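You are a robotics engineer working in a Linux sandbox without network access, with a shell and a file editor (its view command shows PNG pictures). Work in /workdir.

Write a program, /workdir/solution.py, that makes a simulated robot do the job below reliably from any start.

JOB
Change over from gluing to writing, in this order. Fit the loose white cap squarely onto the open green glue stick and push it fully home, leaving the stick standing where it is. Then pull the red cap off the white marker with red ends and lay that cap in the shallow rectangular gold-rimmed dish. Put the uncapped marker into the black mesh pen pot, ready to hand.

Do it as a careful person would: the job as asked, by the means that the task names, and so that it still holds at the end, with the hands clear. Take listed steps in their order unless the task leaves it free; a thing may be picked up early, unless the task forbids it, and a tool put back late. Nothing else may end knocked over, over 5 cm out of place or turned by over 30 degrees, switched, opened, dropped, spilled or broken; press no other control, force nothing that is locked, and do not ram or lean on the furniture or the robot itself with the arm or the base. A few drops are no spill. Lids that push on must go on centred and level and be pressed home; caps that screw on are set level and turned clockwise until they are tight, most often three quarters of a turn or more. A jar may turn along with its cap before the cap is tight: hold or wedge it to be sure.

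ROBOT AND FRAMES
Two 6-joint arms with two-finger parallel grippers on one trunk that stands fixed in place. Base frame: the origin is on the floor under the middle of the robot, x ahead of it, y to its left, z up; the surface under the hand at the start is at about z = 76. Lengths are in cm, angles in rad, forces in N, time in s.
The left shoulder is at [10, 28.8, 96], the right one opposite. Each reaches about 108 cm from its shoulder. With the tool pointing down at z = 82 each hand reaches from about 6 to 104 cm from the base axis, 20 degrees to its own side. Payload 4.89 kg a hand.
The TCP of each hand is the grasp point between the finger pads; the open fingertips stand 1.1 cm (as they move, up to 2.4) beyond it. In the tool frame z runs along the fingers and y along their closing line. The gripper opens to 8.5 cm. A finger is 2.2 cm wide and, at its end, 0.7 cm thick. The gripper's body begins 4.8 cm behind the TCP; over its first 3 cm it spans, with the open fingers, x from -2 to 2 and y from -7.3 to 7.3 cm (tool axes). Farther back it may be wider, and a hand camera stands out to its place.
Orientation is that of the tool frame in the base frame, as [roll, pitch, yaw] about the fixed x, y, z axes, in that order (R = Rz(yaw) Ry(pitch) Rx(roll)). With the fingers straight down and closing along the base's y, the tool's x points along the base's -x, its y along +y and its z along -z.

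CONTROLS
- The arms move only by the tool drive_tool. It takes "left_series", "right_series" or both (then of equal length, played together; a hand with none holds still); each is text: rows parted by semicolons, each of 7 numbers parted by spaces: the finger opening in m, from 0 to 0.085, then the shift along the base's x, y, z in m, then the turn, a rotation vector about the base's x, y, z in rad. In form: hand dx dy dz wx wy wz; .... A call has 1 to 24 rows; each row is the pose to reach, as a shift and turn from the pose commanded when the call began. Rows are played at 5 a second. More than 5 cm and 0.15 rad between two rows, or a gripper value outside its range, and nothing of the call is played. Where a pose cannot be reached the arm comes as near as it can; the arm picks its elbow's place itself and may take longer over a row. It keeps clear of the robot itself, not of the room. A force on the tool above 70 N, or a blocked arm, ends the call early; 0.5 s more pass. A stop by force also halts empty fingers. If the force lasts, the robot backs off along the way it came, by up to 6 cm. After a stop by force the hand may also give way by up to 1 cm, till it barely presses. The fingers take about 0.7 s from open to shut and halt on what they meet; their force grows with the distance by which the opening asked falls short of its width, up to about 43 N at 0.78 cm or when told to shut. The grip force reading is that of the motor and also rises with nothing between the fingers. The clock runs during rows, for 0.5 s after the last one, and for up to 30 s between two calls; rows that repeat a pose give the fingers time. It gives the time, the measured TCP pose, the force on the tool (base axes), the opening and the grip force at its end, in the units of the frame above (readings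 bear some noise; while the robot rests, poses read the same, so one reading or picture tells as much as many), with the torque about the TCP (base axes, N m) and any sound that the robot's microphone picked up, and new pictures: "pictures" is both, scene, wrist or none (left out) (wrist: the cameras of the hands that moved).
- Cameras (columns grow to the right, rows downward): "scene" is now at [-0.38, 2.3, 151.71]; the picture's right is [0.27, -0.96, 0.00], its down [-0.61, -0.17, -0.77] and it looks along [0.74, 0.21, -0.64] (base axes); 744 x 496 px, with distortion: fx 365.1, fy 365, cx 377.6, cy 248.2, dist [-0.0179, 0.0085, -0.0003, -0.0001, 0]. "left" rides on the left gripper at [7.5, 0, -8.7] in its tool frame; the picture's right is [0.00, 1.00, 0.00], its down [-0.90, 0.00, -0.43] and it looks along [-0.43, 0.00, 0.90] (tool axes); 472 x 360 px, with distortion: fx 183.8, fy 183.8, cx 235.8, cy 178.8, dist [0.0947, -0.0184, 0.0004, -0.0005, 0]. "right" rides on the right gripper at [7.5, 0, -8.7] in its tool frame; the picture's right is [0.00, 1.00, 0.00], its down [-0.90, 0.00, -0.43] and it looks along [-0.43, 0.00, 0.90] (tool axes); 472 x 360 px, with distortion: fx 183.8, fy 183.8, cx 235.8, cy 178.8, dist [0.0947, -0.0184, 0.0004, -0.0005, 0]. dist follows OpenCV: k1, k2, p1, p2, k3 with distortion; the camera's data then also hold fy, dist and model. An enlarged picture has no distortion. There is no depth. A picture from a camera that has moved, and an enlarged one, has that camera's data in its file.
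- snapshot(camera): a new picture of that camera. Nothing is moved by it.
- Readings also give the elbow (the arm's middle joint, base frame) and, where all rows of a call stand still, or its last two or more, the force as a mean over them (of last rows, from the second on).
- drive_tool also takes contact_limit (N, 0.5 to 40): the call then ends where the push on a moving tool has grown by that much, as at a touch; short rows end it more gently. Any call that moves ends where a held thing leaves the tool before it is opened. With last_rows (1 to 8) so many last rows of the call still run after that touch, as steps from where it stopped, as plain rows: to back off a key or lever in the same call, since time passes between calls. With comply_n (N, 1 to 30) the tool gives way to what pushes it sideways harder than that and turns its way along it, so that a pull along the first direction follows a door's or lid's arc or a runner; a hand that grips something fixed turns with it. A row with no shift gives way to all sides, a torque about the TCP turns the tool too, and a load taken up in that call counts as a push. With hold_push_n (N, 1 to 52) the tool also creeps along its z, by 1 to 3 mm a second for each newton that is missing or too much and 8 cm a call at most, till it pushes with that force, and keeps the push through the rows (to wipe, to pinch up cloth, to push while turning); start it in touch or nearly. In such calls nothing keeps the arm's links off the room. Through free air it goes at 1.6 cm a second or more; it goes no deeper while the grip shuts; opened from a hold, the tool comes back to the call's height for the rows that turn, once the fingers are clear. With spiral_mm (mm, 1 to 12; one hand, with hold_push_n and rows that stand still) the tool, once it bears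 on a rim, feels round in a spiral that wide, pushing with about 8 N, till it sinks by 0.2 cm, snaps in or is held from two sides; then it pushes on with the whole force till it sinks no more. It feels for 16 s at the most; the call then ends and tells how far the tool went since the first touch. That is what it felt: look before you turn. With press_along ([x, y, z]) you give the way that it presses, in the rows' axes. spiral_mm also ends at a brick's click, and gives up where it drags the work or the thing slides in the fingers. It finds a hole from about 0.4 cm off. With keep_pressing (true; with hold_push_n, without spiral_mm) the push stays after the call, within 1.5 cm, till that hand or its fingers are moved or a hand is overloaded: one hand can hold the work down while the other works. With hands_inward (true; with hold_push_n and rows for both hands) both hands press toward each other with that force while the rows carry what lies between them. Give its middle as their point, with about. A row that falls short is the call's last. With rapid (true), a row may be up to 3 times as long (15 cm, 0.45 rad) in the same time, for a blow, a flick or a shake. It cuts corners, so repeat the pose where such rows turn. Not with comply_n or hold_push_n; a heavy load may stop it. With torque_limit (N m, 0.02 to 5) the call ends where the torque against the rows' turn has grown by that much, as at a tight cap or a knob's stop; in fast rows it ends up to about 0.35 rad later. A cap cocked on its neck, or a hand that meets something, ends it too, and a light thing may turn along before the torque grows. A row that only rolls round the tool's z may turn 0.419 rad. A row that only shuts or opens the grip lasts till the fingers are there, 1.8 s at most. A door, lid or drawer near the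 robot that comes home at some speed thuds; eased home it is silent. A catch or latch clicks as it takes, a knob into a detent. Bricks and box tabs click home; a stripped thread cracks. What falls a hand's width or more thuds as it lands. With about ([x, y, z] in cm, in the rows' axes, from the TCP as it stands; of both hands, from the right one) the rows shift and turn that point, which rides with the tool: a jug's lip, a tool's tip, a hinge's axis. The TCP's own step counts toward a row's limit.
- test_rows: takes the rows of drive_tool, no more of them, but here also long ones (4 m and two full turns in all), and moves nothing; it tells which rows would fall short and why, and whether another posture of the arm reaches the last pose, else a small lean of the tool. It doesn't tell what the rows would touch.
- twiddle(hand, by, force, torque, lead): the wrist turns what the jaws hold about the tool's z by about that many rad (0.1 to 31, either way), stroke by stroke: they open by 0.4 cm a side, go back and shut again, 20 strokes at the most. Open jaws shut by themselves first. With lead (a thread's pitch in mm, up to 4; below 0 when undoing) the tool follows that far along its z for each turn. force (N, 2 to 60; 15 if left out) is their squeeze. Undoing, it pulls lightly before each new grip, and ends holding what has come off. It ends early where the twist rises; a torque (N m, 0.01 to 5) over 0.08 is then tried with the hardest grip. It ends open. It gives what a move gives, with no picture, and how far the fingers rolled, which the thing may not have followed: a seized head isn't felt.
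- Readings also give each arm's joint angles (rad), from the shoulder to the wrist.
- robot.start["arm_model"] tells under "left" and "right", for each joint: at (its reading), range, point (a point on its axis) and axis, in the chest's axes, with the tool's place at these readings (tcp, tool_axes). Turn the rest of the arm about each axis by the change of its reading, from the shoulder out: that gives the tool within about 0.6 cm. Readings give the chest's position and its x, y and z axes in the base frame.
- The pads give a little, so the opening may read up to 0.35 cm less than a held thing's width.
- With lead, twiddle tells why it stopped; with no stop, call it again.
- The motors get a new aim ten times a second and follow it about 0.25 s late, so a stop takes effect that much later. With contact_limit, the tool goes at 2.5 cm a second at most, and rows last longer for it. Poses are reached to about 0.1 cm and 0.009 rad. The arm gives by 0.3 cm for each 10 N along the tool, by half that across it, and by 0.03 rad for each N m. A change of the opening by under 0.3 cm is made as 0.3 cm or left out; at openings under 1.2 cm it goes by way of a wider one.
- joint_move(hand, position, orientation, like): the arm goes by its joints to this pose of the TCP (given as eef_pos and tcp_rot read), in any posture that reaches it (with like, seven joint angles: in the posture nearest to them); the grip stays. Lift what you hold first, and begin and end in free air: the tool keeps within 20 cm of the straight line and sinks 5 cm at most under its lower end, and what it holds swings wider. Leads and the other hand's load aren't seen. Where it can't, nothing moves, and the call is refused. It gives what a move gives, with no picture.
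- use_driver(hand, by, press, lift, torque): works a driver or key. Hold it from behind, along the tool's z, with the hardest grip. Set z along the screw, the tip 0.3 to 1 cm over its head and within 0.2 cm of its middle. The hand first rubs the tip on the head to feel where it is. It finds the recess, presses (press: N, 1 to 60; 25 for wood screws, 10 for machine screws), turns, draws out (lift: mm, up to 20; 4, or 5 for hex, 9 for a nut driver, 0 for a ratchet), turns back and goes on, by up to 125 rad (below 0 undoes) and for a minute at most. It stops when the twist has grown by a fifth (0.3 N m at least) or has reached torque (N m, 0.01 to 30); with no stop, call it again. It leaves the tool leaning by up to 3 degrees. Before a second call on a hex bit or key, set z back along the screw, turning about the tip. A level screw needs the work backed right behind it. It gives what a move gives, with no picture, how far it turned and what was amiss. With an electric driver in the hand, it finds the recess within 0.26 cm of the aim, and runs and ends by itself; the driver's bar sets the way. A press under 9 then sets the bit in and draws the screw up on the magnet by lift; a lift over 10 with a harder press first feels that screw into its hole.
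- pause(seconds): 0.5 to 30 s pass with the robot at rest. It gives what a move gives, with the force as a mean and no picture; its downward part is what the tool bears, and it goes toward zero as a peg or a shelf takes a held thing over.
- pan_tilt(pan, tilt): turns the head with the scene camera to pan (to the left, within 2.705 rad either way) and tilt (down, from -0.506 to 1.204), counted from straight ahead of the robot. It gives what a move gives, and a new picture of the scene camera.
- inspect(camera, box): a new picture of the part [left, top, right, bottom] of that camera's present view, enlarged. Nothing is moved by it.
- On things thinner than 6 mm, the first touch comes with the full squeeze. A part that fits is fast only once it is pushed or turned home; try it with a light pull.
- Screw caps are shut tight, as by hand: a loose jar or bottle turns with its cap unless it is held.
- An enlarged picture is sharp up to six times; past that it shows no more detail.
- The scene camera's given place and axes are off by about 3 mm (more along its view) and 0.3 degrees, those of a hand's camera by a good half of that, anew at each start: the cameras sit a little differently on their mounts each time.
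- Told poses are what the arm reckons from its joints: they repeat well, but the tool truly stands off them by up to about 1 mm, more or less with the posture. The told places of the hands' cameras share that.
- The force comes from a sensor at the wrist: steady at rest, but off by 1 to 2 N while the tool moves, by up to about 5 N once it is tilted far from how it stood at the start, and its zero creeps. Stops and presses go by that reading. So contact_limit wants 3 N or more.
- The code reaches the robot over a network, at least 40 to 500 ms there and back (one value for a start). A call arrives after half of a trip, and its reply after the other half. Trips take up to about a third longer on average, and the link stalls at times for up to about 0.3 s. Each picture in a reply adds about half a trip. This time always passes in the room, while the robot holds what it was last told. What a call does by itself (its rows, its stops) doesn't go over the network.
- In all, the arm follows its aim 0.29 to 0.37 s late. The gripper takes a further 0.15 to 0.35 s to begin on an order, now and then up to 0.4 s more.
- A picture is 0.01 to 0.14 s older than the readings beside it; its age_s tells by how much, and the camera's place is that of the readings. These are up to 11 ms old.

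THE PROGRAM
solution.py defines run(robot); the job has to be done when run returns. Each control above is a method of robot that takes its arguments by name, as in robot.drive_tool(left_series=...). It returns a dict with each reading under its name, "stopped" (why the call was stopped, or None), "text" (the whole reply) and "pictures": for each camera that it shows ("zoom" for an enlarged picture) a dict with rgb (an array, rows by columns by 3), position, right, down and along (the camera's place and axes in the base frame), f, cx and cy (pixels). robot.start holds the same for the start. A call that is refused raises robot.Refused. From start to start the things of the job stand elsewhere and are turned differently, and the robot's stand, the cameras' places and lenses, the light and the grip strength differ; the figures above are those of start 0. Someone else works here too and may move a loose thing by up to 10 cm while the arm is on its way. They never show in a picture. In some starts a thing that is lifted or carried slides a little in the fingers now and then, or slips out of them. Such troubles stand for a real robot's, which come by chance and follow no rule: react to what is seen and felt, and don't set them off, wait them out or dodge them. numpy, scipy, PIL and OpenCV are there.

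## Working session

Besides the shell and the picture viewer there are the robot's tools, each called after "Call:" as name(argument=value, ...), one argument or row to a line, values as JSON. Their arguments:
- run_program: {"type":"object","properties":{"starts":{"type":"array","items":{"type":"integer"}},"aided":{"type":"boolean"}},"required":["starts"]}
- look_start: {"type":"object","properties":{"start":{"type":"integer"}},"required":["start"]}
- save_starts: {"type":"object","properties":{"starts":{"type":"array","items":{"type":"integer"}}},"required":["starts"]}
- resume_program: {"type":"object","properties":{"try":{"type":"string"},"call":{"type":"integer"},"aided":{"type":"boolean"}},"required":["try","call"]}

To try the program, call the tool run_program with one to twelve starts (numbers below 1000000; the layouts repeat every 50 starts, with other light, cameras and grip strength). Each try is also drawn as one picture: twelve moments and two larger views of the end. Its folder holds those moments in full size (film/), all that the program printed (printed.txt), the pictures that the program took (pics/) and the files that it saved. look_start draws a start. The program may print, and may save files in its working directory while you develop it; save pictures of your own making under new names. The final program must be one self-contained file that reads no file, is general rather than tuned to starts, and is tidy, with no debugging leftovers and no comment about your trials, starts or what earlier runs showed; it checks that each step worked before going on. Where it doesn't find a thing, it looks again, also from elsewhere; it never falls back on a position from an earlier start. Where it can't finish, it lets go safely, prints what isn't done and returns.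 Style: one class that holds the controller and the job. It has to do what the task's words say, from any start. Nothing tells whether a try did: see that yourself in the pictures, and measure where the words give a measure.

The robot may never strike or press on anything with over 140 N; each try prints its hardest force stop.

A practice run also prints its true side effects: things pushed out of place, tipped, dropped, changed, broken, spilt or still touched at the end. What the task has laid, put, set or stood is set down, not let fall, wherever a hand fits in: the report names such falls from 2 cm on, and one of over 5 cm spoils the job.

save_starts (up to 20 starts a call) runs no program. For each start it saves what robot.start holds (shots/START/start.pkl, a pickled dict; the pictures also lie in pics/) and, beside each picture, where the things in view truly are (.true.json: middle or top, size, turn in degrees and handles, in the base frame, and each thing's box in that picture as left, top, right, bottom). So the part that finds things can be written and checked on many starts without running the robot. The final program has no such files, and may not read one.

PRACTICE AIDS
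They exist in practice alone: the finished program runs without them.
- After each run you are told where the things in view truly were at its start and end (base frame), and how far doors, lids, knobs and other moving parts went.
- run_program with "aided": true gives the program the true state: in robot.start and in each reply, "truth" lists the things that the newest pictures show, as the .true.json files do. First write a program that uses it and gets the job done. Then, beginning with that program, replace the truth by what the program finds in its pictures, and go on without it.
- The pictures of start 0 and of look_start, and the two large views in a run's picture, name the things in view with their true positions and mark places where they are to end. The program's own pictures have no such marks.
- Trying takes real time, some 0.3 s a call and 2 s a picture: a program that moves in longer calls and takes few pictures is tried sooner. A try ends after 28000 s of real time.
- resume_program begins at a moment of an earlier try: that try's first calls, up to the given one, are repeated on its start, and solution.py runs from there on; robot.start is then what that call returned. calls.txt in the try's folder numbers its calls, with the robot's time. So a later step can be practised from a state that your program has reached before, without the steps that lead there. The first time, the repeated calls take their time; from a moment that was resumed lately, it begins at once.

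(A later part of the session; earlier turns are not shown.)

```bash
cd /workdir; cat src/b_motion.py
```

```text
class Job:
    def __init__(self, robot):
        self.robot = robot
        self.last = robot.start
        self.opening = {hand: 8.5 for hand in HANDS}
        self.things = {}  # poses of the things that stand or lie free, by name
        self.held = {}  # for a hand: the name of what it holds and its pose in the tool's frame
        self.heard = ""
        pictures = robot.start["pictures"]
        self.grey = {camera: self.balance(picture) for camera, picture in pictures.items()}
        self.mounts = {hand: self.carried(pictures[hand], inverse(self.pose(hand))) for hand in HANDS}
        self.mount_error = {hand: self.calibrate(hand, pictures[hand]) for hand in HANDS}
        self.head = pictures["scene"]
        model = robot.start["arm_model"]["right"]
        points = np.array(model["point"])[JOINTS]
        across = unit(model["axis"][1])
        self.limits = np.array(model["range"])[JOINTS]
        self.root = points[0] + np.round(robot.start["chest position"])
        self.upper = np.linalg.norm(np.cross(points[2] - points[1], across))
        self.fore = np.linalg.norm(np.cross(points[3] - points[2], across))
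        self.fore_offset = (points[3] - points[0]) @ across
        self.offset = (points[4] - points[0]) @ across
        self.knuckle = abs((points[5] - points[4]) @ unit(model["axis"][5]))
        self.tool = (model["tcp"] - points[4]) @ unit(model["tool_axes"][2])

    # ---- kinematics: the left arm is the mirror image of the right one ----

    def chain(self, hand, q):
        """Tool pose and the points shoulder, elbow, wrist 1, 2 and 3 at joint angles q."""
        ahead, side = heading(q[0]), heading(q[0] + np.pi / 2)
        shoulder = self.root + self.fore_offset * side
        elbow = shoulder + self.upper * (np.sin(q[1]) * ahead + np.cos(q[1]) * Z)
        wrist1 = elbow + self.fore * (np.sin(q[1] + q[2]) * ahead + np.cos(q[1] + q[2]) * Z)
        wrist2 = wrist1 + (self.offset - self.fore_offset) * side
        pitch = q[3] - q[1] - q[2]
        knuckle = np.cos(pitch) * ahead + np.sin(pitch) * Z
        z = np.sin(q[4]) * (np.sin(pitch) * ahead - np.cos(pitch) * Z) + np.cos(q[4]) * side
        x = -np.cos(q[5]) * knuckle - np.sin(q[5]) * np.cross(z, knuckle)
        wrist3 = wrist2 + self.knuckle * knuckle
        mirror = np.array([1.0, INWARD[hand], 1.0])
        points = np.array([shoulder, elbow, wrist1, wrist2, wrist3]) * mirror
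        return (wrist3 + self.tool * z) * mirror, frame(z * mirror, x * mirror), points

    def solve(self, hand, p, R, bend=0.09):
        """Joint angles for a tool pose, with the elbow up and bent by at least bend; else None."""
        mirror = np.array([1.0, INWARD[hand], 1.0])
        z, x = R[:, 2] * mirror, R[:, 0] * mirror
        wrist3 = p * mirror - self.tool * z - self.root
        swing = azimuth(wrist3) - np.arcsin(min(1.0, self.offset / np.hypot(*wrist3[:2])))
        ahead, side = heading(swing), heading(swing + np.pi / 2)
        yaw = np.arccos(np.clip(z @ side, -1, 1))
        pitch = np.arctan2(z @ ahead, -z[2])
        knuckle = np.cos(pitch) * ahead + np.sin(pitch) * Z
        wrist1 = wrist3 - self.knuckle * knuckle
        out, up = wrist1 @ ahead, wrist1[2]
        cosine = (out ** 2 + up ** 2 - self.upper ** 2 - self.fore ** 2) / (2 * self.upper * self.fore)
        if not -1 < cosine <= np.cos(bend) or np.sin(yaw) < 0.3:
            return None
        elbow = np.arccos(cosine)
        lift = np.arctan2(out, up) - np.arctan2(self.fore * np.sin(elbow), self.upper + self.fore * cosine)
        roll = np.arctan2(-x @ np.cross(z, knuckle), -x @ knuckle)
        q = np.array([swing, lift, elbow, pitch + lift + elbow, yaw, roll])
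        return q if np.all((q > self.limits[:, 0] + 0.02) & (q < self.limits[:, 1] - 0.02)) else None

    def pose(self, hand):
        angles = self.last[hand + "_tcp_rot"]
        return np.array(self.last[hand + "_eef_pos"]), Rotation.from_euler("xyz", angles).as_matrix()

    def joints(self, hand):
        return np.array(self.last[hand + "_joint angles"])[JOINTS]

    def shoulder(self, hand):
        return self.root * [1.0, INWARD[hand], 1.0]

    def outward(self, hand, point):
        """Azimuth from this arm's shoulder to a point."""
        return azimuth(point - self.shoulder(hand))

    # ---- clearance ----

    def hand_spheres(self, hand, p, R, opening=None):
        half = (self.opening[hand] if opening is None else opening) / 2
        rows = [beads([0, 0, -11.5], [0, 0, -self.tool], 4.2, 6),
                beads([4.0, 0, -9.7], [8.0, 0, -9.7], 2.6, 3)]
        for s in (-1, 1):
            rows += [beads([x, s * (half + 0.45), 1.85], [x, s * (half + 0.7), -1.5], 0.55, 4) for x in (-0.6, 0.6)]
            rows += [beads([0, s * (half + 1.0), -3.0], [0, s * (4.7 + 0.22 * half), -6.6], 1.6, 4),
                     beads([0, 0, -6.8], [0, s * (4.4 + 0.22 * half), -7.5], 2.0, 4)]
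        if hand in self.held:
            name, (foot, axes) = self.held[hand]
            rows.append(beads(foot + 0.5 * axes[:, 2], foot + KINDS[name].length * axes[:, 2],
                              KINDS[name].radius, 10))
        spheres = np.vstack(rows)
        return np.column_stack([spheres[:, :3] @ R.T + p, spheres[:, 3]])

    def arm_spheres(self, hand, q, opening=None):
        p, R, (shoulder, elbow, wrist1, wrist2, wrist3) = self.chain(hand, q)
        side = unit(wrist2 - wrist1)
        return np.vstack([beads(shoulder + 13 * side, elbow + 13 * side, 7.0, 9),
                          beads(elbow, wrist1, FOREARM_R, 21),
                          beads(wrist1, wrist2, WRIST_R, 6),
                          beads(wrist2, wrist3, WRIST_R, 5),
                          self.hand_spheres(hand, p, R, opening)])

    def posts(self, skip):
        """The things on the table as upright cylinders (x, y, radius, top)."""
        rows = [[0, 0, 0, 0]]
        for name, (p, R) in self.things.items():
            if name not in skip:
                radius, length, lean = KINDS[name].radius, KINDS[name].length, np.hypot(*R[:2, 2])
                for x, y, z in np.linspace(p, p + length * R[:, 2], 2 + int(length * lean)):
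                    rows.append([x, y, radius, z + radius * lean])
        return np.array(rows)

    def clearance(self, spheres, skip=(), floor=-100.0):
        """Least gap between spheres and the things on the table, and a floor at this height."""
        posts = self.posts(skip)
        aside = np.linalg.norm(spheres[:, None, :2] - posts[:, :2], axis=2) - posts[:, 2]
        above = spheres[:, None, 2] - posts[:, 3]
        gaps = np.hypot(np.maximum(aside, 0), np.maximum(above, 0)) + np.minimum(np.maximum(aside, above), 0)
        return np.min(np.minimum(gaps.min(axis=1), spheres[:, 2] - floor) - spheres[:, 3])

    @staticmethod
    def apart(one, two):
        distance = np.linalg.norm(one[:, None, :3] - two[None, :, :3], axis=2)
        return np.min(distance - one[:, None, 3] - two[None, :, 3])

    # ---- motion ----

    def call(self, name, **arguments):
        reply = getattr(self.robot, name)(**arguments)
        if "left_eef_pos" in reply:
            self.last = reply
        self.heard += "".join(line for line in reply["text"].splitlines() if "heard" in line)
        return reply

    def play(self, paths, may_stop=False, **options):
        """Drive the hands through lists of poses, one pose a row."""
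        total, done = max(len(path) for path in paths.values()), 0
        while done < total:
            base = {hand: self.pose(hand) for hand in paths}
            rows = []
            while len(rows) < 24 and done < total:
                row = {}
                for hand, path in paths.items():
                    p, R = path[min(done, len(path) - 1)]
                    row[hand] = [self.opening[hand] / 100, *(p - base[hand][0]) / 100, *turn_between(base[hand][1], R)]
                if max(np.linalg.norm(values[4:]) for values in row.values()) > 2.0:
                    break
                rows.append(row)
                done += 1
            series = {hand + "_series": ";".join(" ".join("%.5f" % v for v in row[hand]) for row in rows)
                      for hand in paths}
            reply = self.call("drive_tool", pictures="none", **series, **options)
            for hand, (name, _) in list(self.held.items()):
                if reply[hand + "_width"] < 0.6 or "(%s hand): the held thing left" % hand in (reply["stopped"] or ""):
                    del self.held[hand]
                    raise Trouble("the %s slipped out of the fingers" % name)
            if reply["stopped"]:
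                if may_stop:
                    break
                raise Trouble(reply["stopped"])
        return reply

    @staticmethod
    def sample(curve, step=4.0, swivel=0.125):
        """Poses along curve(0..1), easing in and out, no farther apart than step and swivel."""
        marks = np.linspace(0, 1, 41)
        poses = [curve(u) for u in marks]
        cost = np.cumsum([0] + [max(np.linalg.norm(a[0] - b[0]) / step,
                                    np.linalg.norm(turn_between(a[1], b[1])) / swivel, 1e-6)
                                for a, b in zip(poses, poses[1:])])
        count = int(np.ceil(cost[-1])) + 2
        pace = np.minimum(1, np.minimum(np.arange(1, count + 1), np.arange(count, 0, -1)) / 2.5)
        return [curve(u) for u in np.interp(np.cumsum(pace) / pace.sum() * cost[-1], cost, marks)]

    def line(self, start, end, step=4.0, swivel=0.125):
        spin = turn_between(start[1], end[1])
        return self.sample(lambda u: (start[0] + u * (end[0] - start[0]), turn(u * spin) @ start[1]), step, swivel)

    def arc(self, hand, start, end, step=4.0, swivel=0.125):
        return self.sample(lambda u: self.chain(hand, start + u * (end - start))[:2], step, swivel)

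    def move(self, hand, p, R=None, step=3.0, swivel=0.125, **options):
        now = self.pose(hand)
        return self.play({hand: self.line(now, (p, now[1] if R is None else R), step, swivel)}, **options)

    def shift(self, hand, by, step=3.0, **options):
        return self.move(hand, self.pose(hand)[0] + by, step=step, **options)

    def fingers(self, hand, opening):
        self.opening[hand] = opening
        self.play({hand: [self.pose(hand)]}, may_stop=True)
        return self.last[hand + "_width"]

    def raised(self, hand, q, rise):
        """Joint angles with the tool higher by rise, drawn toward the shoulder as far as that takes."""
        p, R, _ = self.chain(hand, q)
        back = -heading(self.outward(hand, p))
        found = (self.solve(hand, p + rise * Z + draw * back, R, 0.3) for draw in range(0, 40, 3))
        return next((angles for angles in found if angles is not None), q)

    def travel(self, hand, p, R, step=4.0, swivel=0.125):
        """Go to a pose in free air by the joints, on a way that clears the things and the other arm."""
        start, goal = self.joints(hand), self.solve(hand, p, R)
        if goal is None:
            raise Trouble("a pose is out of the %s arm's reach" % hand)
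        other = self.arm_spheres(OTHER[hand], self.joints(OTHER[hand]))

        def room(q):
            spheres = self.arm_spheres(hand, q)
            return min(self.clearance(spheres, floor=TABLE + 3), self.apart(spheres, other))

        def least_room(way):
            return min(room(q) for a, b in zip(way, way[1:])
                       for q in np.linspace(a, b, 3 + int(np.abs(b - a).max() / 0.08)))

        ways = [[start, goal]]
        for rise in (6, 14, 24):
            first, second = self.raised(hand, start, rise), self.raised(hand, goal, rise)
            ways += [[start, first, goal], [start, second, goal], [start, first, second, goal]]
        for inward in (0.2, 0.45):
            aside = np.array([inward, 0, 0, 0, 0, 0])
            ways.append([start, self.raised(hand, start, 10) - aside, self.raised(hand, goal, 10) - aside, goal])
        needed = min(2.5, room(start) - 0.2, room(goal) - 0.2)
        way = next((way for way in ways if least_room(way) >= needed), None)
        if way is None:
            way = max(ways, key=least_room)
            if least_room(way) < min(needed, 0.5):
                raise Trouble("there is no clear way for the %s arm" % hand)
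        path = [pose for a, b in zip(way, way[1:]) for pose in self.arc(hand, a, b, step, swivel)]
        self.play({hand: path[:-1] + [(p, R)]})

    def park(self, hand):
        spot = np.array([36.0, -66.0 * INWARD[hand], 112.0])
        if np.linalg.norm(self.pose(hand)[0] - spot) > 2:
            self.travel(hand, spot, frame(-Z, -X))
```

```bash
cd /workdir; cat src/c_vision.py
```

```text
    # ---- seeing ----

    @staticmethod
    def tones(picture):
        """Red over green, blue over green and brightness of each pixel, as logarithms."""
        logs = np.log(cv2.GaussianBlur(picture["rgb"].astype(np.float32), (0, 0), 0.7) + 4)
        return np.dstack([logs[..., 0] - logs[..., 1], logs[..., 2] - logs[..., 1], logs.mean(axis=2)])

    @staticmethod
    def pixels(image, places):
        """An image's values at these places; zero outside of it."""
        return cv2.remap(image, np.float32(places)[:, None], None, cv2.INTER_LINEAR)[:, 0]

    def balance(self, picture):
        """The tones that grey has in this camera, at the brightness of the wooden table."""
        spots = np.array([[x, y, TABLE] for x in range(46, 110, 2) for y in range(-60, 70, 2)])
        samples = self.pixels(self.tones(picture), project(picture, spots))
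        wood = np.array([0.18, -0.28, 0.0])
        for spread in (0.15, 0.08, 0.05):
            wood = np.median(samples[np.hypot(*(samples[:, :2] - wood[:2]).T) < spread], axis=0)
        return wood - [*WOOD, 0]

    def classify(self, camera, picture):
        """Add to a picture its tones and how well each pixel matches each colour, from -1 to 1."""
        tones = self.tones(picture) - self.grey[camera].astype(np.float32)
        red, blue, light = np.moveaxis(tones, 2, 0)
        wood = np.hypot(red - WOOD[0], blue - WOOD[1]) < 0.07
        if wood.mean() > 0.15:
            light = light - np.percentile(light[wood], 60)
        tint = np.hypot(red, blue)
        scores = {"red": (red - 1.5 * np.abs(blue) - 0.3) / 0.15,
                  "teal": np.minimum(-red - 0.03 - np.maximum(blue + 0.12, 0) * 0.7, 0.12 - blue) / 0.08,
                  "pale": np.minimum((0.165 - np.hypot(red - 0.015, blue + 0.025)) / 0.04, (light + 1.1) / 0.15),
                  "grey": np.minimum((0.22 - tint) / 0.08, (light + 1.3) / 0.2),
                  "dark": np.minimum((-0.2 - light) / 0.12, (0.4 - tint) / 0.08)}
        return dict(picture, tones=tones, colours={name: np.clip(score, -1, 1) for name, score in scores.items()})

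    @staticmethod
    def carried(picture, pose):
        """A camera's data, with its place and axes carried along by a pose."""
        axes = {axis: pose[1] @ picture[axis] for axis in CAMERA_AXES}
        return dict(picture, position=pose[0] + pose[1] @ picture["position"], **axes)

    def look(self, camera, points=None):
        """A classified picture of all that a camera sees, or an enlarged one of these points."""
        if points is None:
            picture = self.call("snapshot", camera=camera)["pictures"][camera]
        else:
            view = self.head if camera == "scene" else self.carried(self.mounts[camera], self.pose(camera))
            size = np.array(view["rgb"].shape[1::-1])
            pixels = project(view, points)
            half = size / 2 * np.clip(np.max((np.ptp(pixels, axis=0) + 24) / size), 1 / 6, 0.8)
            middle = np.clip((pixels.min(axis=0) + pixels.max(axis=0)) / 2, half, size - half)
            box = [int(edge) for edge in (*(middle - half), *(middle + half))]
            picture = self.call("inspect", camera=camera, box=box)["pictures"]["zoom"]
        if camera in HANDS:
            picture = dict(picture, position=picture["position"] + self.pose(camera)[1] @ self.mount_error[camera])
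        return self.classify(camera, picture)

    def calibrate(self, hand, picture):
        """How far a hand's camera sits off its told place, in the tool's frame, judged by the open fingers."""
        picture, pose = self.classify(hand, picture), self.pose(hand)
        for blur in (0.14, 0.05):
            score = self.edge_scorer(pad_edges(), pose, picture, blur)
            pose = self.climb(score, pose, (X, Y, Z), (), 0.0, blur, 0.004)
        return (self.pose(hand)[0] - pose[0]) @ pose[1]

    @staticmethod
    def outline(name, pose):
        return np.vstack([part.outline for part in KINDS[name].parts]) @ pose[1].T + pose[0]

    @staticmethod
    def paint(image, pixels, value):
        cv2.fillConvexPoly(image, cv2.convexHull(np.round(16 * pixels).astype(np.int32)), value, cv2.LINE_8, 4)

    def match(self, name, pose, picture, hidden=()):
        """How well a thing's colours at a pose explain a picture: the score and the most that it could be."""
        p, R = pose
        eye = (picture["position"] - p) @ R
        parts = sorted(KINDS[name].parts, key=lambda part: -np.linalg.norm(part.outline.mean(axis=0) - eye))
        margins = [project(picture, part.margin @ R.T + p) for part in parts]
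        outlines = [project(picture, part.outline @ R.T + p) for part in parts]
        low = np.maximum(np.vstack(margins).min(axis=0).astype(int), 0)
        high = np.minimum(np.vstack(margins).max(axis=0).astype(int) + 2, picture["rgb"].shape[1::-1])
        if np.any(high <= low):
            return 0.0, 1.0
        labels = np.zeros((high - low)[::-1], np.uint8)
        for label, pixels in enumerate(margins + outlines + [project(picture, points) for points in hidden], 1):
            self.paint(labels, pixels - low, label)
        score, most = 0.0, 1 + 0.15 * cv2.contourArea(cv2.convexHull(np.float32(np.vstack(outlines))))
        for label, part in enumerate(parts, 1):
            colour = picture["colours"][part.colour][low[1]:high[1], low[0]:high[0]]
            inside = colour[labels == label + len(parts)]
            score += inside.sum() - 1.5 * np.maximum(colour[labels == label], 0).sum()
            most += np.abs(inside).sum()
        return 1.15 * score, most

    def edges(self, name, pose, picture, hidden):
        """Points on those edges of a round thing that show, and the edges' directions, in its own frame."""
        p, R = pose
        eye, parts, ring = (picture["position"] - p) @ R, KINDS[name].parts, circle(48)
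        points, tangents = strokes([
            np.outer(part.radii, heading(azimuth(eye) + side)) + np.outer(part.heights, Z) for part in parts
            for side in np.array([1, -1]) * np.arccos(min(1.0, part.radii[0] / np.hypot(*eye[:2])))])
        rims = [radius * ring + height * Z for part in parts for height, radius in zip(part.heights, part.radii)]
        points, tangents = np.vstack([points] + rims), np.vstack([tangents] + [np.cross(Z, ring)] * len(rims))
        rays = (eye - points) / np.linalg.norm(eye - points, axis=1, keepdims=True)
        x, y, z = np.moveaxis(points[:, None] + np.geomspace(0.05, 14, 40)[:, None] * rays[:, None], 2, 0)
        covered = sum(np.hypot(x, y) < np.interp(z, part.heights, part.radii, 0, 0) - 0.01 for part in parts)
        free = np.ones(picture["rgb"].shape[:2], np.float32)
        for other in hidden:
            self.paint(free, project(picture, other), 0)
        free = self.pixels(cv2.erode(free, np.ones((7, 7))), project(picture, points @ R.T + p))
        shown = ~covered.any(axis=1) & (free > 0.5)
        return points[shown], tangents[shown]

    def edge_scorer(self, edges, pose, picture, blur):
        """A function that tells how much evidence a picture gives for these edges at a pose near this one."""
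        points, tangents = edges
        if len(points) < 10:
            return lambda _: 0.0
        before, after = (project(picture, (points + reach * tangents) @ pose[1].T + pose[0]) for reach in (0, 0.05))
        normals = (after - before)[:, ::-1] * [1, -1] / (np.linalg.norm(after - before, axis=1, keepdims=True) + 1e-9)
        sigma = max(0.7, blur * picture["f"] / np.linalg.norm(pose[0] - picture["position"]))
        smooth = cv2.GaussianBlur(picture["tones"] * np.float32([1, 1, 0.3]), (0, 0), sigma)
        slopes = [2.5 * sigma * slope for slope in np.gradient(smooth, axis=(1, 0))]

        def score(trial):
            pixels = project(picture, points @ trial[1].T + trial[0])
            rightward, downward = (self.pixels(slope, pixels) for slope in slopes)
            across = np.linalg.norm(rightward * normals[:, :1] + downward * normals[:, 1:], axis=1)
            along = np.linalg.norm(rightward * normals[:, 1:] - downward * normals[:, :1], axis=1)
            step = np.maximum(across - along, 0)
            return np.sum(step / (step + 0.07) - 0.2)
        return score

    @staticmethod
    def climb(score, pose, shifts, turns, half, step, finest):
        """Shift a thing along the given axes, and turn it about the point half along its z, to its best score."""
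        moves = np.array([[*v, 0, 0, 0] for v in shifts] + [[0, 0, 0, *v / (half or 6.0)] for v in turns])

        def moved(amounts):
            move = amounts @ moves
            R = turn(move[3:]) @ pose[1]
            return pose[0] + move[:3] + half * (pose[1] - R)[:, 2], R

        axes = np.eye(len(moves))
        single = [sign * axis for axis in axes for sign in (1, -1)]
        double = [a * s + b * t for a, b in itertools.combinations(axes, 2) for s in (0.7, -0.7) for t in (0.7, -0.7)]
        best, value = np.zeros(len(moves)), score(pose)
        for _ in range(120):
            for ways in (single, double):
                trials = [(score(moved(best + step * way)), best + step * way) for way in ways]
                result, amounts = max(trials, key=lambda trial: trial[0], default=(value, best))
                if result > value:
                    best, value = amounts, result
                    break
            else:
                step /= 2
                if step < finest:
                    break
        return moved(best)

    def fit(self, name, pose, pictures, shifts=(X, Y), turns=(), hidden=(), guesses=()):
        """Fit a thing to pictures by its colours and its edges; gives its pose and the two scores."""
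        def colours(trial):
            return np.sum([self.match(name, trial, picture, hidden) for picture in pictures], axis=0)

        def climb(score, start, step, finest):
            return self.climb(score, start, shifts, turns, KINDS[name].length / 2, step, finest)

        def evidence(near, blur):
            scorers = [self.edge_scorer(self.edges(name, near, picture, hidden), near, picture, blur)
                       for picture in pictures]
            return lambda trial: sum(scorer(trial) for scorer in scorers)

        if guesses:
            pose = max(guesses, key=evidence(pose, 0.05))
        else:
            pose = climb(lambda trial: colours(trial)[0], pose, 0.5, 0.03)
        if name == "dish":
            return pose, np.divide(*colours(pose)), np.inf
        for blur in (0.4, 0.2) if name == "pot" else (0.05 if guesses else 0.1, 0.035):
            score = evidence(pose, blur)
            pose = climb(score, pose, blur, blur / 10)
        return pose, np.divide(*colours(pose)), score(pose)

    def finger_outlines(self, hand):
        """Corners of the finger pads, with the rim of shade that they throw on what they hold, and of their links."""
        p, R = self.pose(hand)
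        half = self.last[hand + "_width"] / 2
        pad = list(itertools.product((-1.1, 1.1), (0.85 * half, half + 0.8), (-4.0, FINGERTIP)))
        link = [(x, y, z) for x in (-1.5, 1.5) for y, z in ((half + 0.3, -1), (half + 2.6, -1.5), (7, -7), (0.6, -6))]
        return [(np.array(corners) * [1, side, 1]) @ R.T + p for corners in (pad, link) for side in (1, -1)]

    def check_hold(self, hand, picture=None, hidden=()):
        """Measure how a thing lies between the fingers; gives how far it is from where it was taken to be."""
        name, before = self.held[hand][0], self.in_hand(hand)
        x, y, z = self.pose(hand)[1].T
        picture = picture or self.look(hand, self.outline(name, before))
        hidden = [*hidden, *self.finger_outlines(hand)]
        if "marker" in name:
            pose = self.fit(name, before, [picture], (x, z), [y], hidden)[0]
        else:
            guesses = [(before[0] + a * x + b * z, before[1])
                       for a in np.arange(-0.7, 0.71, 0.05) for b in np.arange(-1.2, 1.21, 0.1)]
            pose = self.fit(name, before, [picture], (x, z), (), hidden, guesses)[0]
        self.held[hand] = name, compose(inverse(self.pose(hand)), pose)
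        return np.linalg.norm(self.outline(name, pose) - self.outline(name, before), axis=1).max()

    def candidates(self, name, picture, zone, hidden, count=4):
        """A thing's likeliest poses in a zone (x from, x to, y from, y to)."""
        part = KINDS[name].parts[0]
        key, pitch = part.outline.mean(axis=0), max(0.8, np.ptp(part.outline[:, 0]) / 6)
        grid = np.array(list(itertools.product(np.arange(*zone[:2], pitch), np.arange(*zone[2:], pitch), [0])))
        found = []
        for height, R in KINDS[name].postures:
            spots = grid + (height + (R @ key)[2]) * Z
            for spot in spots[self.pixels(picture["colours"][part.colour], project(picture, spots)) > 0]:
                found.append((np.divide(*self.match(name, (spot - R @ key, R), picture, hidden)), len(found), spot, R))
        kept = []
        for _, _, spot, R in sorted(found, reverse=True):
            if len(kept) < count and all(np.linalg.norm(spot - other) > 4 * pitch for other, _ in kept):
                kept.append((spot, R))
        return [(spot - R @ key, R) for spot, R in kept]

    def others(self, name, camera):
        """Outlines of the other solid things in a camera's view, whose pixels say nothing about this one."""
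        known = {**self.things, **{self.held[hand][0]: self.in_hand(hand) for hand in self.held}}
        solid = [self.outline(other, pose) for other, pose in known.items() if other not in (name, "pot", "dish")]
        return solid + (self.finger_outlines(camera) if camera in HANDS else [])

    def measure(self, name, camera, pose):
        """Fit a resting thing near this pose to an enlarged picture, and note it if it matches."""
        picture, starts = self.look(camera, self.outline(name, pose)), [pose]
        if name == "lid":
            starts = [(at_height(pose[0] + LID_H / 2 * (pose[1] - R)[:, 2], height), R) for height, R in LID_POSTURES]
        fits = [self.fit(name, (p, R), [picture], (X, Y), [Z] if name == "dish" or abs(R[2, 2]) < 0.5 else [],
                         self.others(name, camera)) for p, R in starts]
        # A lid counts as showing its mouth only where the bore's edge is plain to see.
        shows_foot = [(picture["position"] - p) @ R[:, 2] < 0 for (p, R), _, _ in fits]
        pose, quality, evidence = fits[np.argmax([fit[2] - 22 * foot for fit, foot in zip(fits, shows_foot)])]
        self.fitted = pose, quality, evidence
        if quality < KINDS[name].least_match or evidence < (40 if name == "pot" else 10):
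            return False
        self.things[name] = pose
        return True

    def find(self, name, camera, zone):
        poses = self.candidates(name, self.look(camera), zone, self.others(name, camera))
        return any(self.measure(name, camera, pose) for pose in poses)

    def look_from_above(self, hand, point):
        """Bring an empty hand's camera over a point, or as near to it as the arm reaches."""
        self.park(OTHER[hand])
        bearing = self.outward(hand, point)
        for pitch in np.radians([90, 75, 60, 45]):
            R = frame(heading(bearing, pitch), -heading(bearing) if pitch > 1.4 else Z)
            p = at_height(point, 96) - 38 * np.cos(pitch) * heading(bearing)
            if self.solve(hand, p, R, 0.25) is not None:
                self.opening[hand] = 8.5
                return self.travel(hand, p, R)
        raise Trouble("the %s hand cannot look at that place" % hand)

    def locate(self, name):
        """Search for a thing with the head's camera, then with those of the empty hands."""
        zone = (100, 142, -25, 25) if name == "dish" else (34, 108, -66, 66)
        self.things.pop(name, None)
        if self.find(name, "scene", zone):
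            return
        for x, y in [(112, 0)] if name == "dish" else [(58, 28), (84, 20), (84, -20), (58, -28), (56, 0)]:
            hand = "left" if y > 0 else "right"
            if not self.held:
                self.look_from_above(hand, np.array([x, y, TABLE]))
                if self.find(name, hand, zone):
                    return self.park(hand)
        raise Trouble("the %s is not to be seen" % name)

    def survey(self, *names):
        for hand in HANDS:
            self.park(hand)
        self.head = self.call("pan_tilt", pan=0.0, tilt=0.75)["pictures"]["scene"]
        self.things.clear()
        for name in names:
            self.locate(name)

    def spot(self, name, hand):
        """Measure a thing anew with a hand's camera, where it was or near there; tells whether it was seen."""
        zone = np.add.outer(self.things[name][0][:2], np.array([-1, 1]) * (14 + KINDS[name].length)).ravel()
        return self.measure(name, hand, self.things[name]) or self.find(name, hand, zone)

    def confirm(self, name, hand):
        """Make sure of a thing's place; gives how far it is from where it was taken to be."""
        before = self.outline(name, self.things[name])
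        if not self.spot(name, hand):
            raise Trouble("the %s is no longer where it was" % name)
        return np.linalg.norm(self.outline(name, self.things[name]) - before, axis=1).max()

    def look_closely(self, name):
        hand = "left" if self.things[name][0][1] > -8 else "right"
        self.look_from_above(hand, self.things[name][0])
        self.confirm(name, hand)
```

```bash
cd /workdir; cat src/d_grip.py; cat src/e_glue.py
```

```text
    # ---- picking up and setting down ----

    def room_for(self, hand, pose, opening, skip=()):
        """The arm's clearance on the way down to a pose; None where it does not reach."""
        angles = [self.solve(hand, pose[0] + rise * Z, pose[1], 0.25) for rise in (0, 4, HOVER)]
        if any(q is None for q in angles):
            return None
        spheres = np.vstack([self.arm_spheres(hand, q, opening) for q in angles])
        return min(self.clearance(spheres, skip), self.clearance(spheres[spheres[:, 3] > 1.5], skip, TABLE + 0.7))

    def best_pose(self, offers, opening, skip=()):
        """Of (hand, pose, cost) offers, the hand and the pose with room enough and the least cost."""
        best = None
        for hand, pose, cost in sorted(offers, key=lambda offer: offer[2]):
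            if best is not None and 2.0 - cost <= best[0]:
                break
            room = self.room_for(hand, pose, opening, skip)
            if room is not None and room > 0.1:
                merit = min(room, 2.0) - cost - 0.1 * abs(self.solve(hand, *pose)[5] - self.joints(hand)[5])
                if best is None or merit > best[0]:
                    best = merit, hand, pose
        if best is None:
            raise Trouble("there is no room for a hand")
        return best[1:]

    @staticmethod
    def rod_grip(rod, spot, lean, side, tip_below):
        """Grip from above on a level rod, spot cm from its tail, the fingers leaning along it."""
        up, _, way = rod[1].T
        z = np.sin(lean) * way - np.cos(lean) * up
        past = (tip_below - 1.1 * abs(np.sin(lean))) / np.cos(lean)
        return rod[0] + spot * way + (past - FINGERTIP) * z, frame(z, side * way)

    def take(self, hand, name, pose):
        """Shut the fingers on a thing at this pose and note how it then lies between them."""
        if not -0.7 < self.fingers(hand, 0) - 2 * KINDS[name].radius < 0.45:
            raise Trouble("the fingers did not get the %s" % name)
        foot, axes = compose(inverse(self.pose(hand)), pose)
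        self.things.pop(name, None)
        self.held[hand] = name, (foot * [1, 0, 1], frame(axes[:, 2] * [1, 0, 1], axes[:, 0]))

    def release(self, hand, opening):
        self.held.pop(hand, None)
        self.fingers(hand, opening)

    def in_hand(self, hand):
        """Pose of what a hand holds."""
        return compose(self.pose(hand), self.held[hand][1])

    def tool_for(self, hand, pose):
        """Tool pose that brings what a hand holds to this pose."""
        return compose(pose, inverse(self.held[hand][1]))

    def pick(self, name, offers, opening):
        """Pick a thing up by the best of the grips that offers() gives for where it lies; gives the hand."""
        hand, (p, R) = self.best_pose(offers(), opening, [name])
        for _ in range(4):
            self.park(OTHER[hand])
            self.opening[hand] = opening
            self.travel(hand, p + HOVER * Z, R)
            for other in list(self.things):
                if other != name and self.clearance(beads(p, p, 8, 1), set(self.things) - {other}) < 0:
                    self.spot(other, hand)
            moved, looked = self.confirm(name, hand), hand
            hand, (p, R) = self.best_pose(offers(), opening, [name])
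            if moved < 2.5 and hand == looked:
                break
        else:
            raise Trouble("the %s does not stay in one place" % name)
        self.travel(hand, p + HOVER * Z, R)
        if self.move(hand, p, R, step=1.0, contact_limit=6, may_stop=True)["stopped"]:
            if self.pose(hand)[0][2] > p[2] + 0.9:
                raise Trouble("the fingers met something on the way to the %s" % name)
            self.shift(hand, 0.35 * Z)
        self.take(hand, name, self.things[name])
        self.shift(hand, HOVER * Z, step=2.0)
        return hand

    def feel_down(self, hand, p, R, above, below):
        """Go straight down toward a pose, slowly near it, until something is felt; gives how far above it."""
        reply = self.move(hand, p + above * Z, R, step=1.0, contact_limit=5, may_stop=True)
        if not reply["stopped"]:
            reply = self.move(hand, p - below * Z, R, step=0.2, contact_limit=4, may_stop=True)
        return self.pose(hand)[0][2] - p[2] if reply["stopped"] else -np.inf

    def bare_spots(self):
        """Places that both arms reach where the head's camera saw nothing but the table's wood."""
        tones = self.classify("scene", self.head)["tones"]
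        for x, y in itertools.product(range(50, 70, 4), range(-24, 40, 8)):
            around = self.pixels(tones, project(self.head, [x, y, TABLE] + np.vstack([3 * RING, 6 * RING])))
            if np.mean((np.hypot(*(around[:, :2] - WOOD).T) < 0.12) & (np.abs(around[:, 2]) < 0.35)) > 0.9:
                yield np.array([x, y, TABLE])

    def set_down(self, hand, axes):
        """Put what a hand holds on a free spot of the table, with these axes but for a turn about the vertical."""
        name, here = self.held[hand][0], self.in_hand(hand)[0]
        kind, offers = KINDS[name], []
        middle = kind.length / 2 if abs(axes[2, 2]) > 0.5 else kind.radius
        for spot, way in itertools.product(self.bare_spots(), RING[::2]):
            R = turn(azimuth(way) * Z) @ axes
            crowding = max(0, 6 + kind.length / 2 - self.clearance(beads(spot, spot, 0, 1)))
            offers.append((hand, self.tool_for(hand, (spot + middle * Z - kind.length / 2 * R[:, 2], R)),
                           0.2 * crowding + 0.02 * np.linalg.norm(spot - here) + 0.02 * abs(spot[1])))
        opening = 2 * kind.radius + 1.6
        _, (p, R) = self.best_pose(offers, opening)
        self.travel(hand, p + 7 * Z, R)
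        self.feel_down(hand, p, R, 1.2, 0.8)
        self.things[name] = compose((p, R), self.held[hand][1])
        self.release(hand, opening)
        self.shift(hand, HOVER * Z, step=2.0)

    # ---- the glue stick ----

    def lid_grips(self):
        """Grips from above on a lid with its mouth down; else leaning ones, to give it a quarter turn."""
        foot, axes = self.things["lid"]
        for hand in HANDS:
            cost = 0.01 * np.linalg.norm(foot - self.shoulder(hand))
            if axes[2, 2] > 0.5:
                over_stick = self.solve(hand, self.things["stick"][0] + 18 * Z, frame(-Z, -X), 0.25)
                for way in RING:
                    yield hand, (foot + (LID_H + 0.2) * Z, frame(-Z, way)), cost + 5 * (over_stick is None)
                continue
            for back in RING if axes[2, 2] < -0.5 else [axes[:, 2]]:
                for lean, side, extra in ((0.93, Z, 0.0), (0.64, -Z, 0.8)):
                    z = -np.sin(lean) * back - np.cos(lean) * Z
                    yield hand, (foot + LID_H / 2 * axes[:, 2] + (0.5 - FINGERTIP) * z, frame(z, side)), cost + extra

    def pick_lid(self):
        """Pick the lid up with its mouth down, righting it first if need be; gives the hand."""
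        for _ in range(6):
            hand = self.pick("lid", self.lid_grips, 5.0)
            axes, z = self.in_hand(hand)[1], self.pose(hand)[1][:, 2]
            if axes[2, 2] < 0.5:
                self.set_down(hand, turn(np.pi / 2 * unit(np.cross(Z, z))) @ axes)
            elif self.solve(hand, self.things["stick"][0] + 18 * Z, frame(-Z, -X), 0.25) is None:
                self.set_down(hand, axes)
            else:
                return hand
        raise Trouble("the lid cannot be stood on its mouth")

    def aim_lid(self, hand):
        """Hold the lid over the glue, in line with the stick; gives the tool's pose with the lid on its seat."""
        for _ in range(6):
            seat = self.things["stick"][0] + SEAT * Z
            p, R = self.tool_for(hand, (seat, self.in_hand(hand)[1]))
            if np.linalg.norm(p + 6 * Z - self.pose(hand)[0]) > 3:
                offers = [(hand, self.tool_for(hand, (seat, frame(Z, way))), 0.0) for way in RING]
                _, (p, R) = self.best_pose(offers, 4.0, ["stick"])
                self.travel(hand, p + 6 * Z, R)
            else:
                self.move(hand, p + 6 * Z, R, step=1.0)
            lid, stick = self.outline("lid", self.in_hand(hand)), self.things["stick"]
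            picture = self.look(hand, np.vstack([lid, self.outline("stick", stick)]))
            stick, quality, _ = self.fit("stick", stick, [picture], hidden=[lid])
            if quality < KINDS["stick"].least_match:
                self.confirm("stick", hand)
                continue
            self.things["stick"] = stick
            self.check_hold(hand, picture, [self.outline("stick", stick)])
            self.dev_aim(hand, self.in_hand(hand), stick, quality, 0)
            if np.hypot(*(stick[0] - self.in_hand(hand)[0])[:2]) < 0.2:
                return self.tool_for(hand, (stick[0] + SEAT * Z, self.in_hand(hand)[1]))
        raise Trouble("the lid does not come in line with the stick")

    def press(self, hand, force):
        self.play({hand: [self.pose(hand)] * 8}, hold_push_n=force, may_stop=True)

    def seat_lid(self, hand):
        for attempt in range(3):
            p, R = self.aim_lid(hand)
            height = self.feel_down(hand, p + self.dev_offset(attempt), R, 2.2, 0.6)
            self.log('touch %.2f' % height, self.last[hand + '_wrist_force'])
            if -0.6 < height < 0.6:
                break
            self.shift(hand, 4 * Z, step=1.0)
        else:
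            raise Trouble("the lid does not go onto the stick")
        self.heard = ""
        self.press(hand, 24)
        self.log('pushed %.2f' % (self.pose(hand)[0][2] - p[2]), self.last[hand + '_wrist_force'], self.T.get('glue stick cap', {}).get('centre'), self.T.get('glue stick', {}).get('centre'))
        self.release(hand, 4.0)
        self.shift(hand, 6 * Z, step=1.5)
        self.things["capped stick"] = self.things.pop("stick")
        self.confirm("capped stick", hand)
        return "snap" in self.heard

    def press_lid(self, hand):
        """Push the lid home from above with shut fingers, and check that its top is as low as it should be."""
        top = self.things["capped stick"][0] + (CAPPED_H + FINGERTIP) * Z
        _, (p, R) = self.best_pose([(hand, (top, frame(-Z, way)), 0.0) for way in RING], 0.0, ["capped stick"])
        self.opening[hand] = 0.0
        self.travel(hand, p + 3 * Z, R)
        if abs(self.feel_down(hand, p, R, 1.2, 0.5)) < 1.0:
            self.press(hand, 28)
        height = self.pose(hand)[0][2] - p[2]
        self.log('top %.2f' % height)
        self.shift(hand, 5 * Z, step=1.5)
        if abs(height) > 0.25:
            raise Trouble("the lid is not home")

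    def cap_glue(self):
        self.survey("stick", "marker", "pot", "lid")
        hand = self.pick_lid()
        if not self.seat_lid(hand):
            self.press_lid(hand)
```

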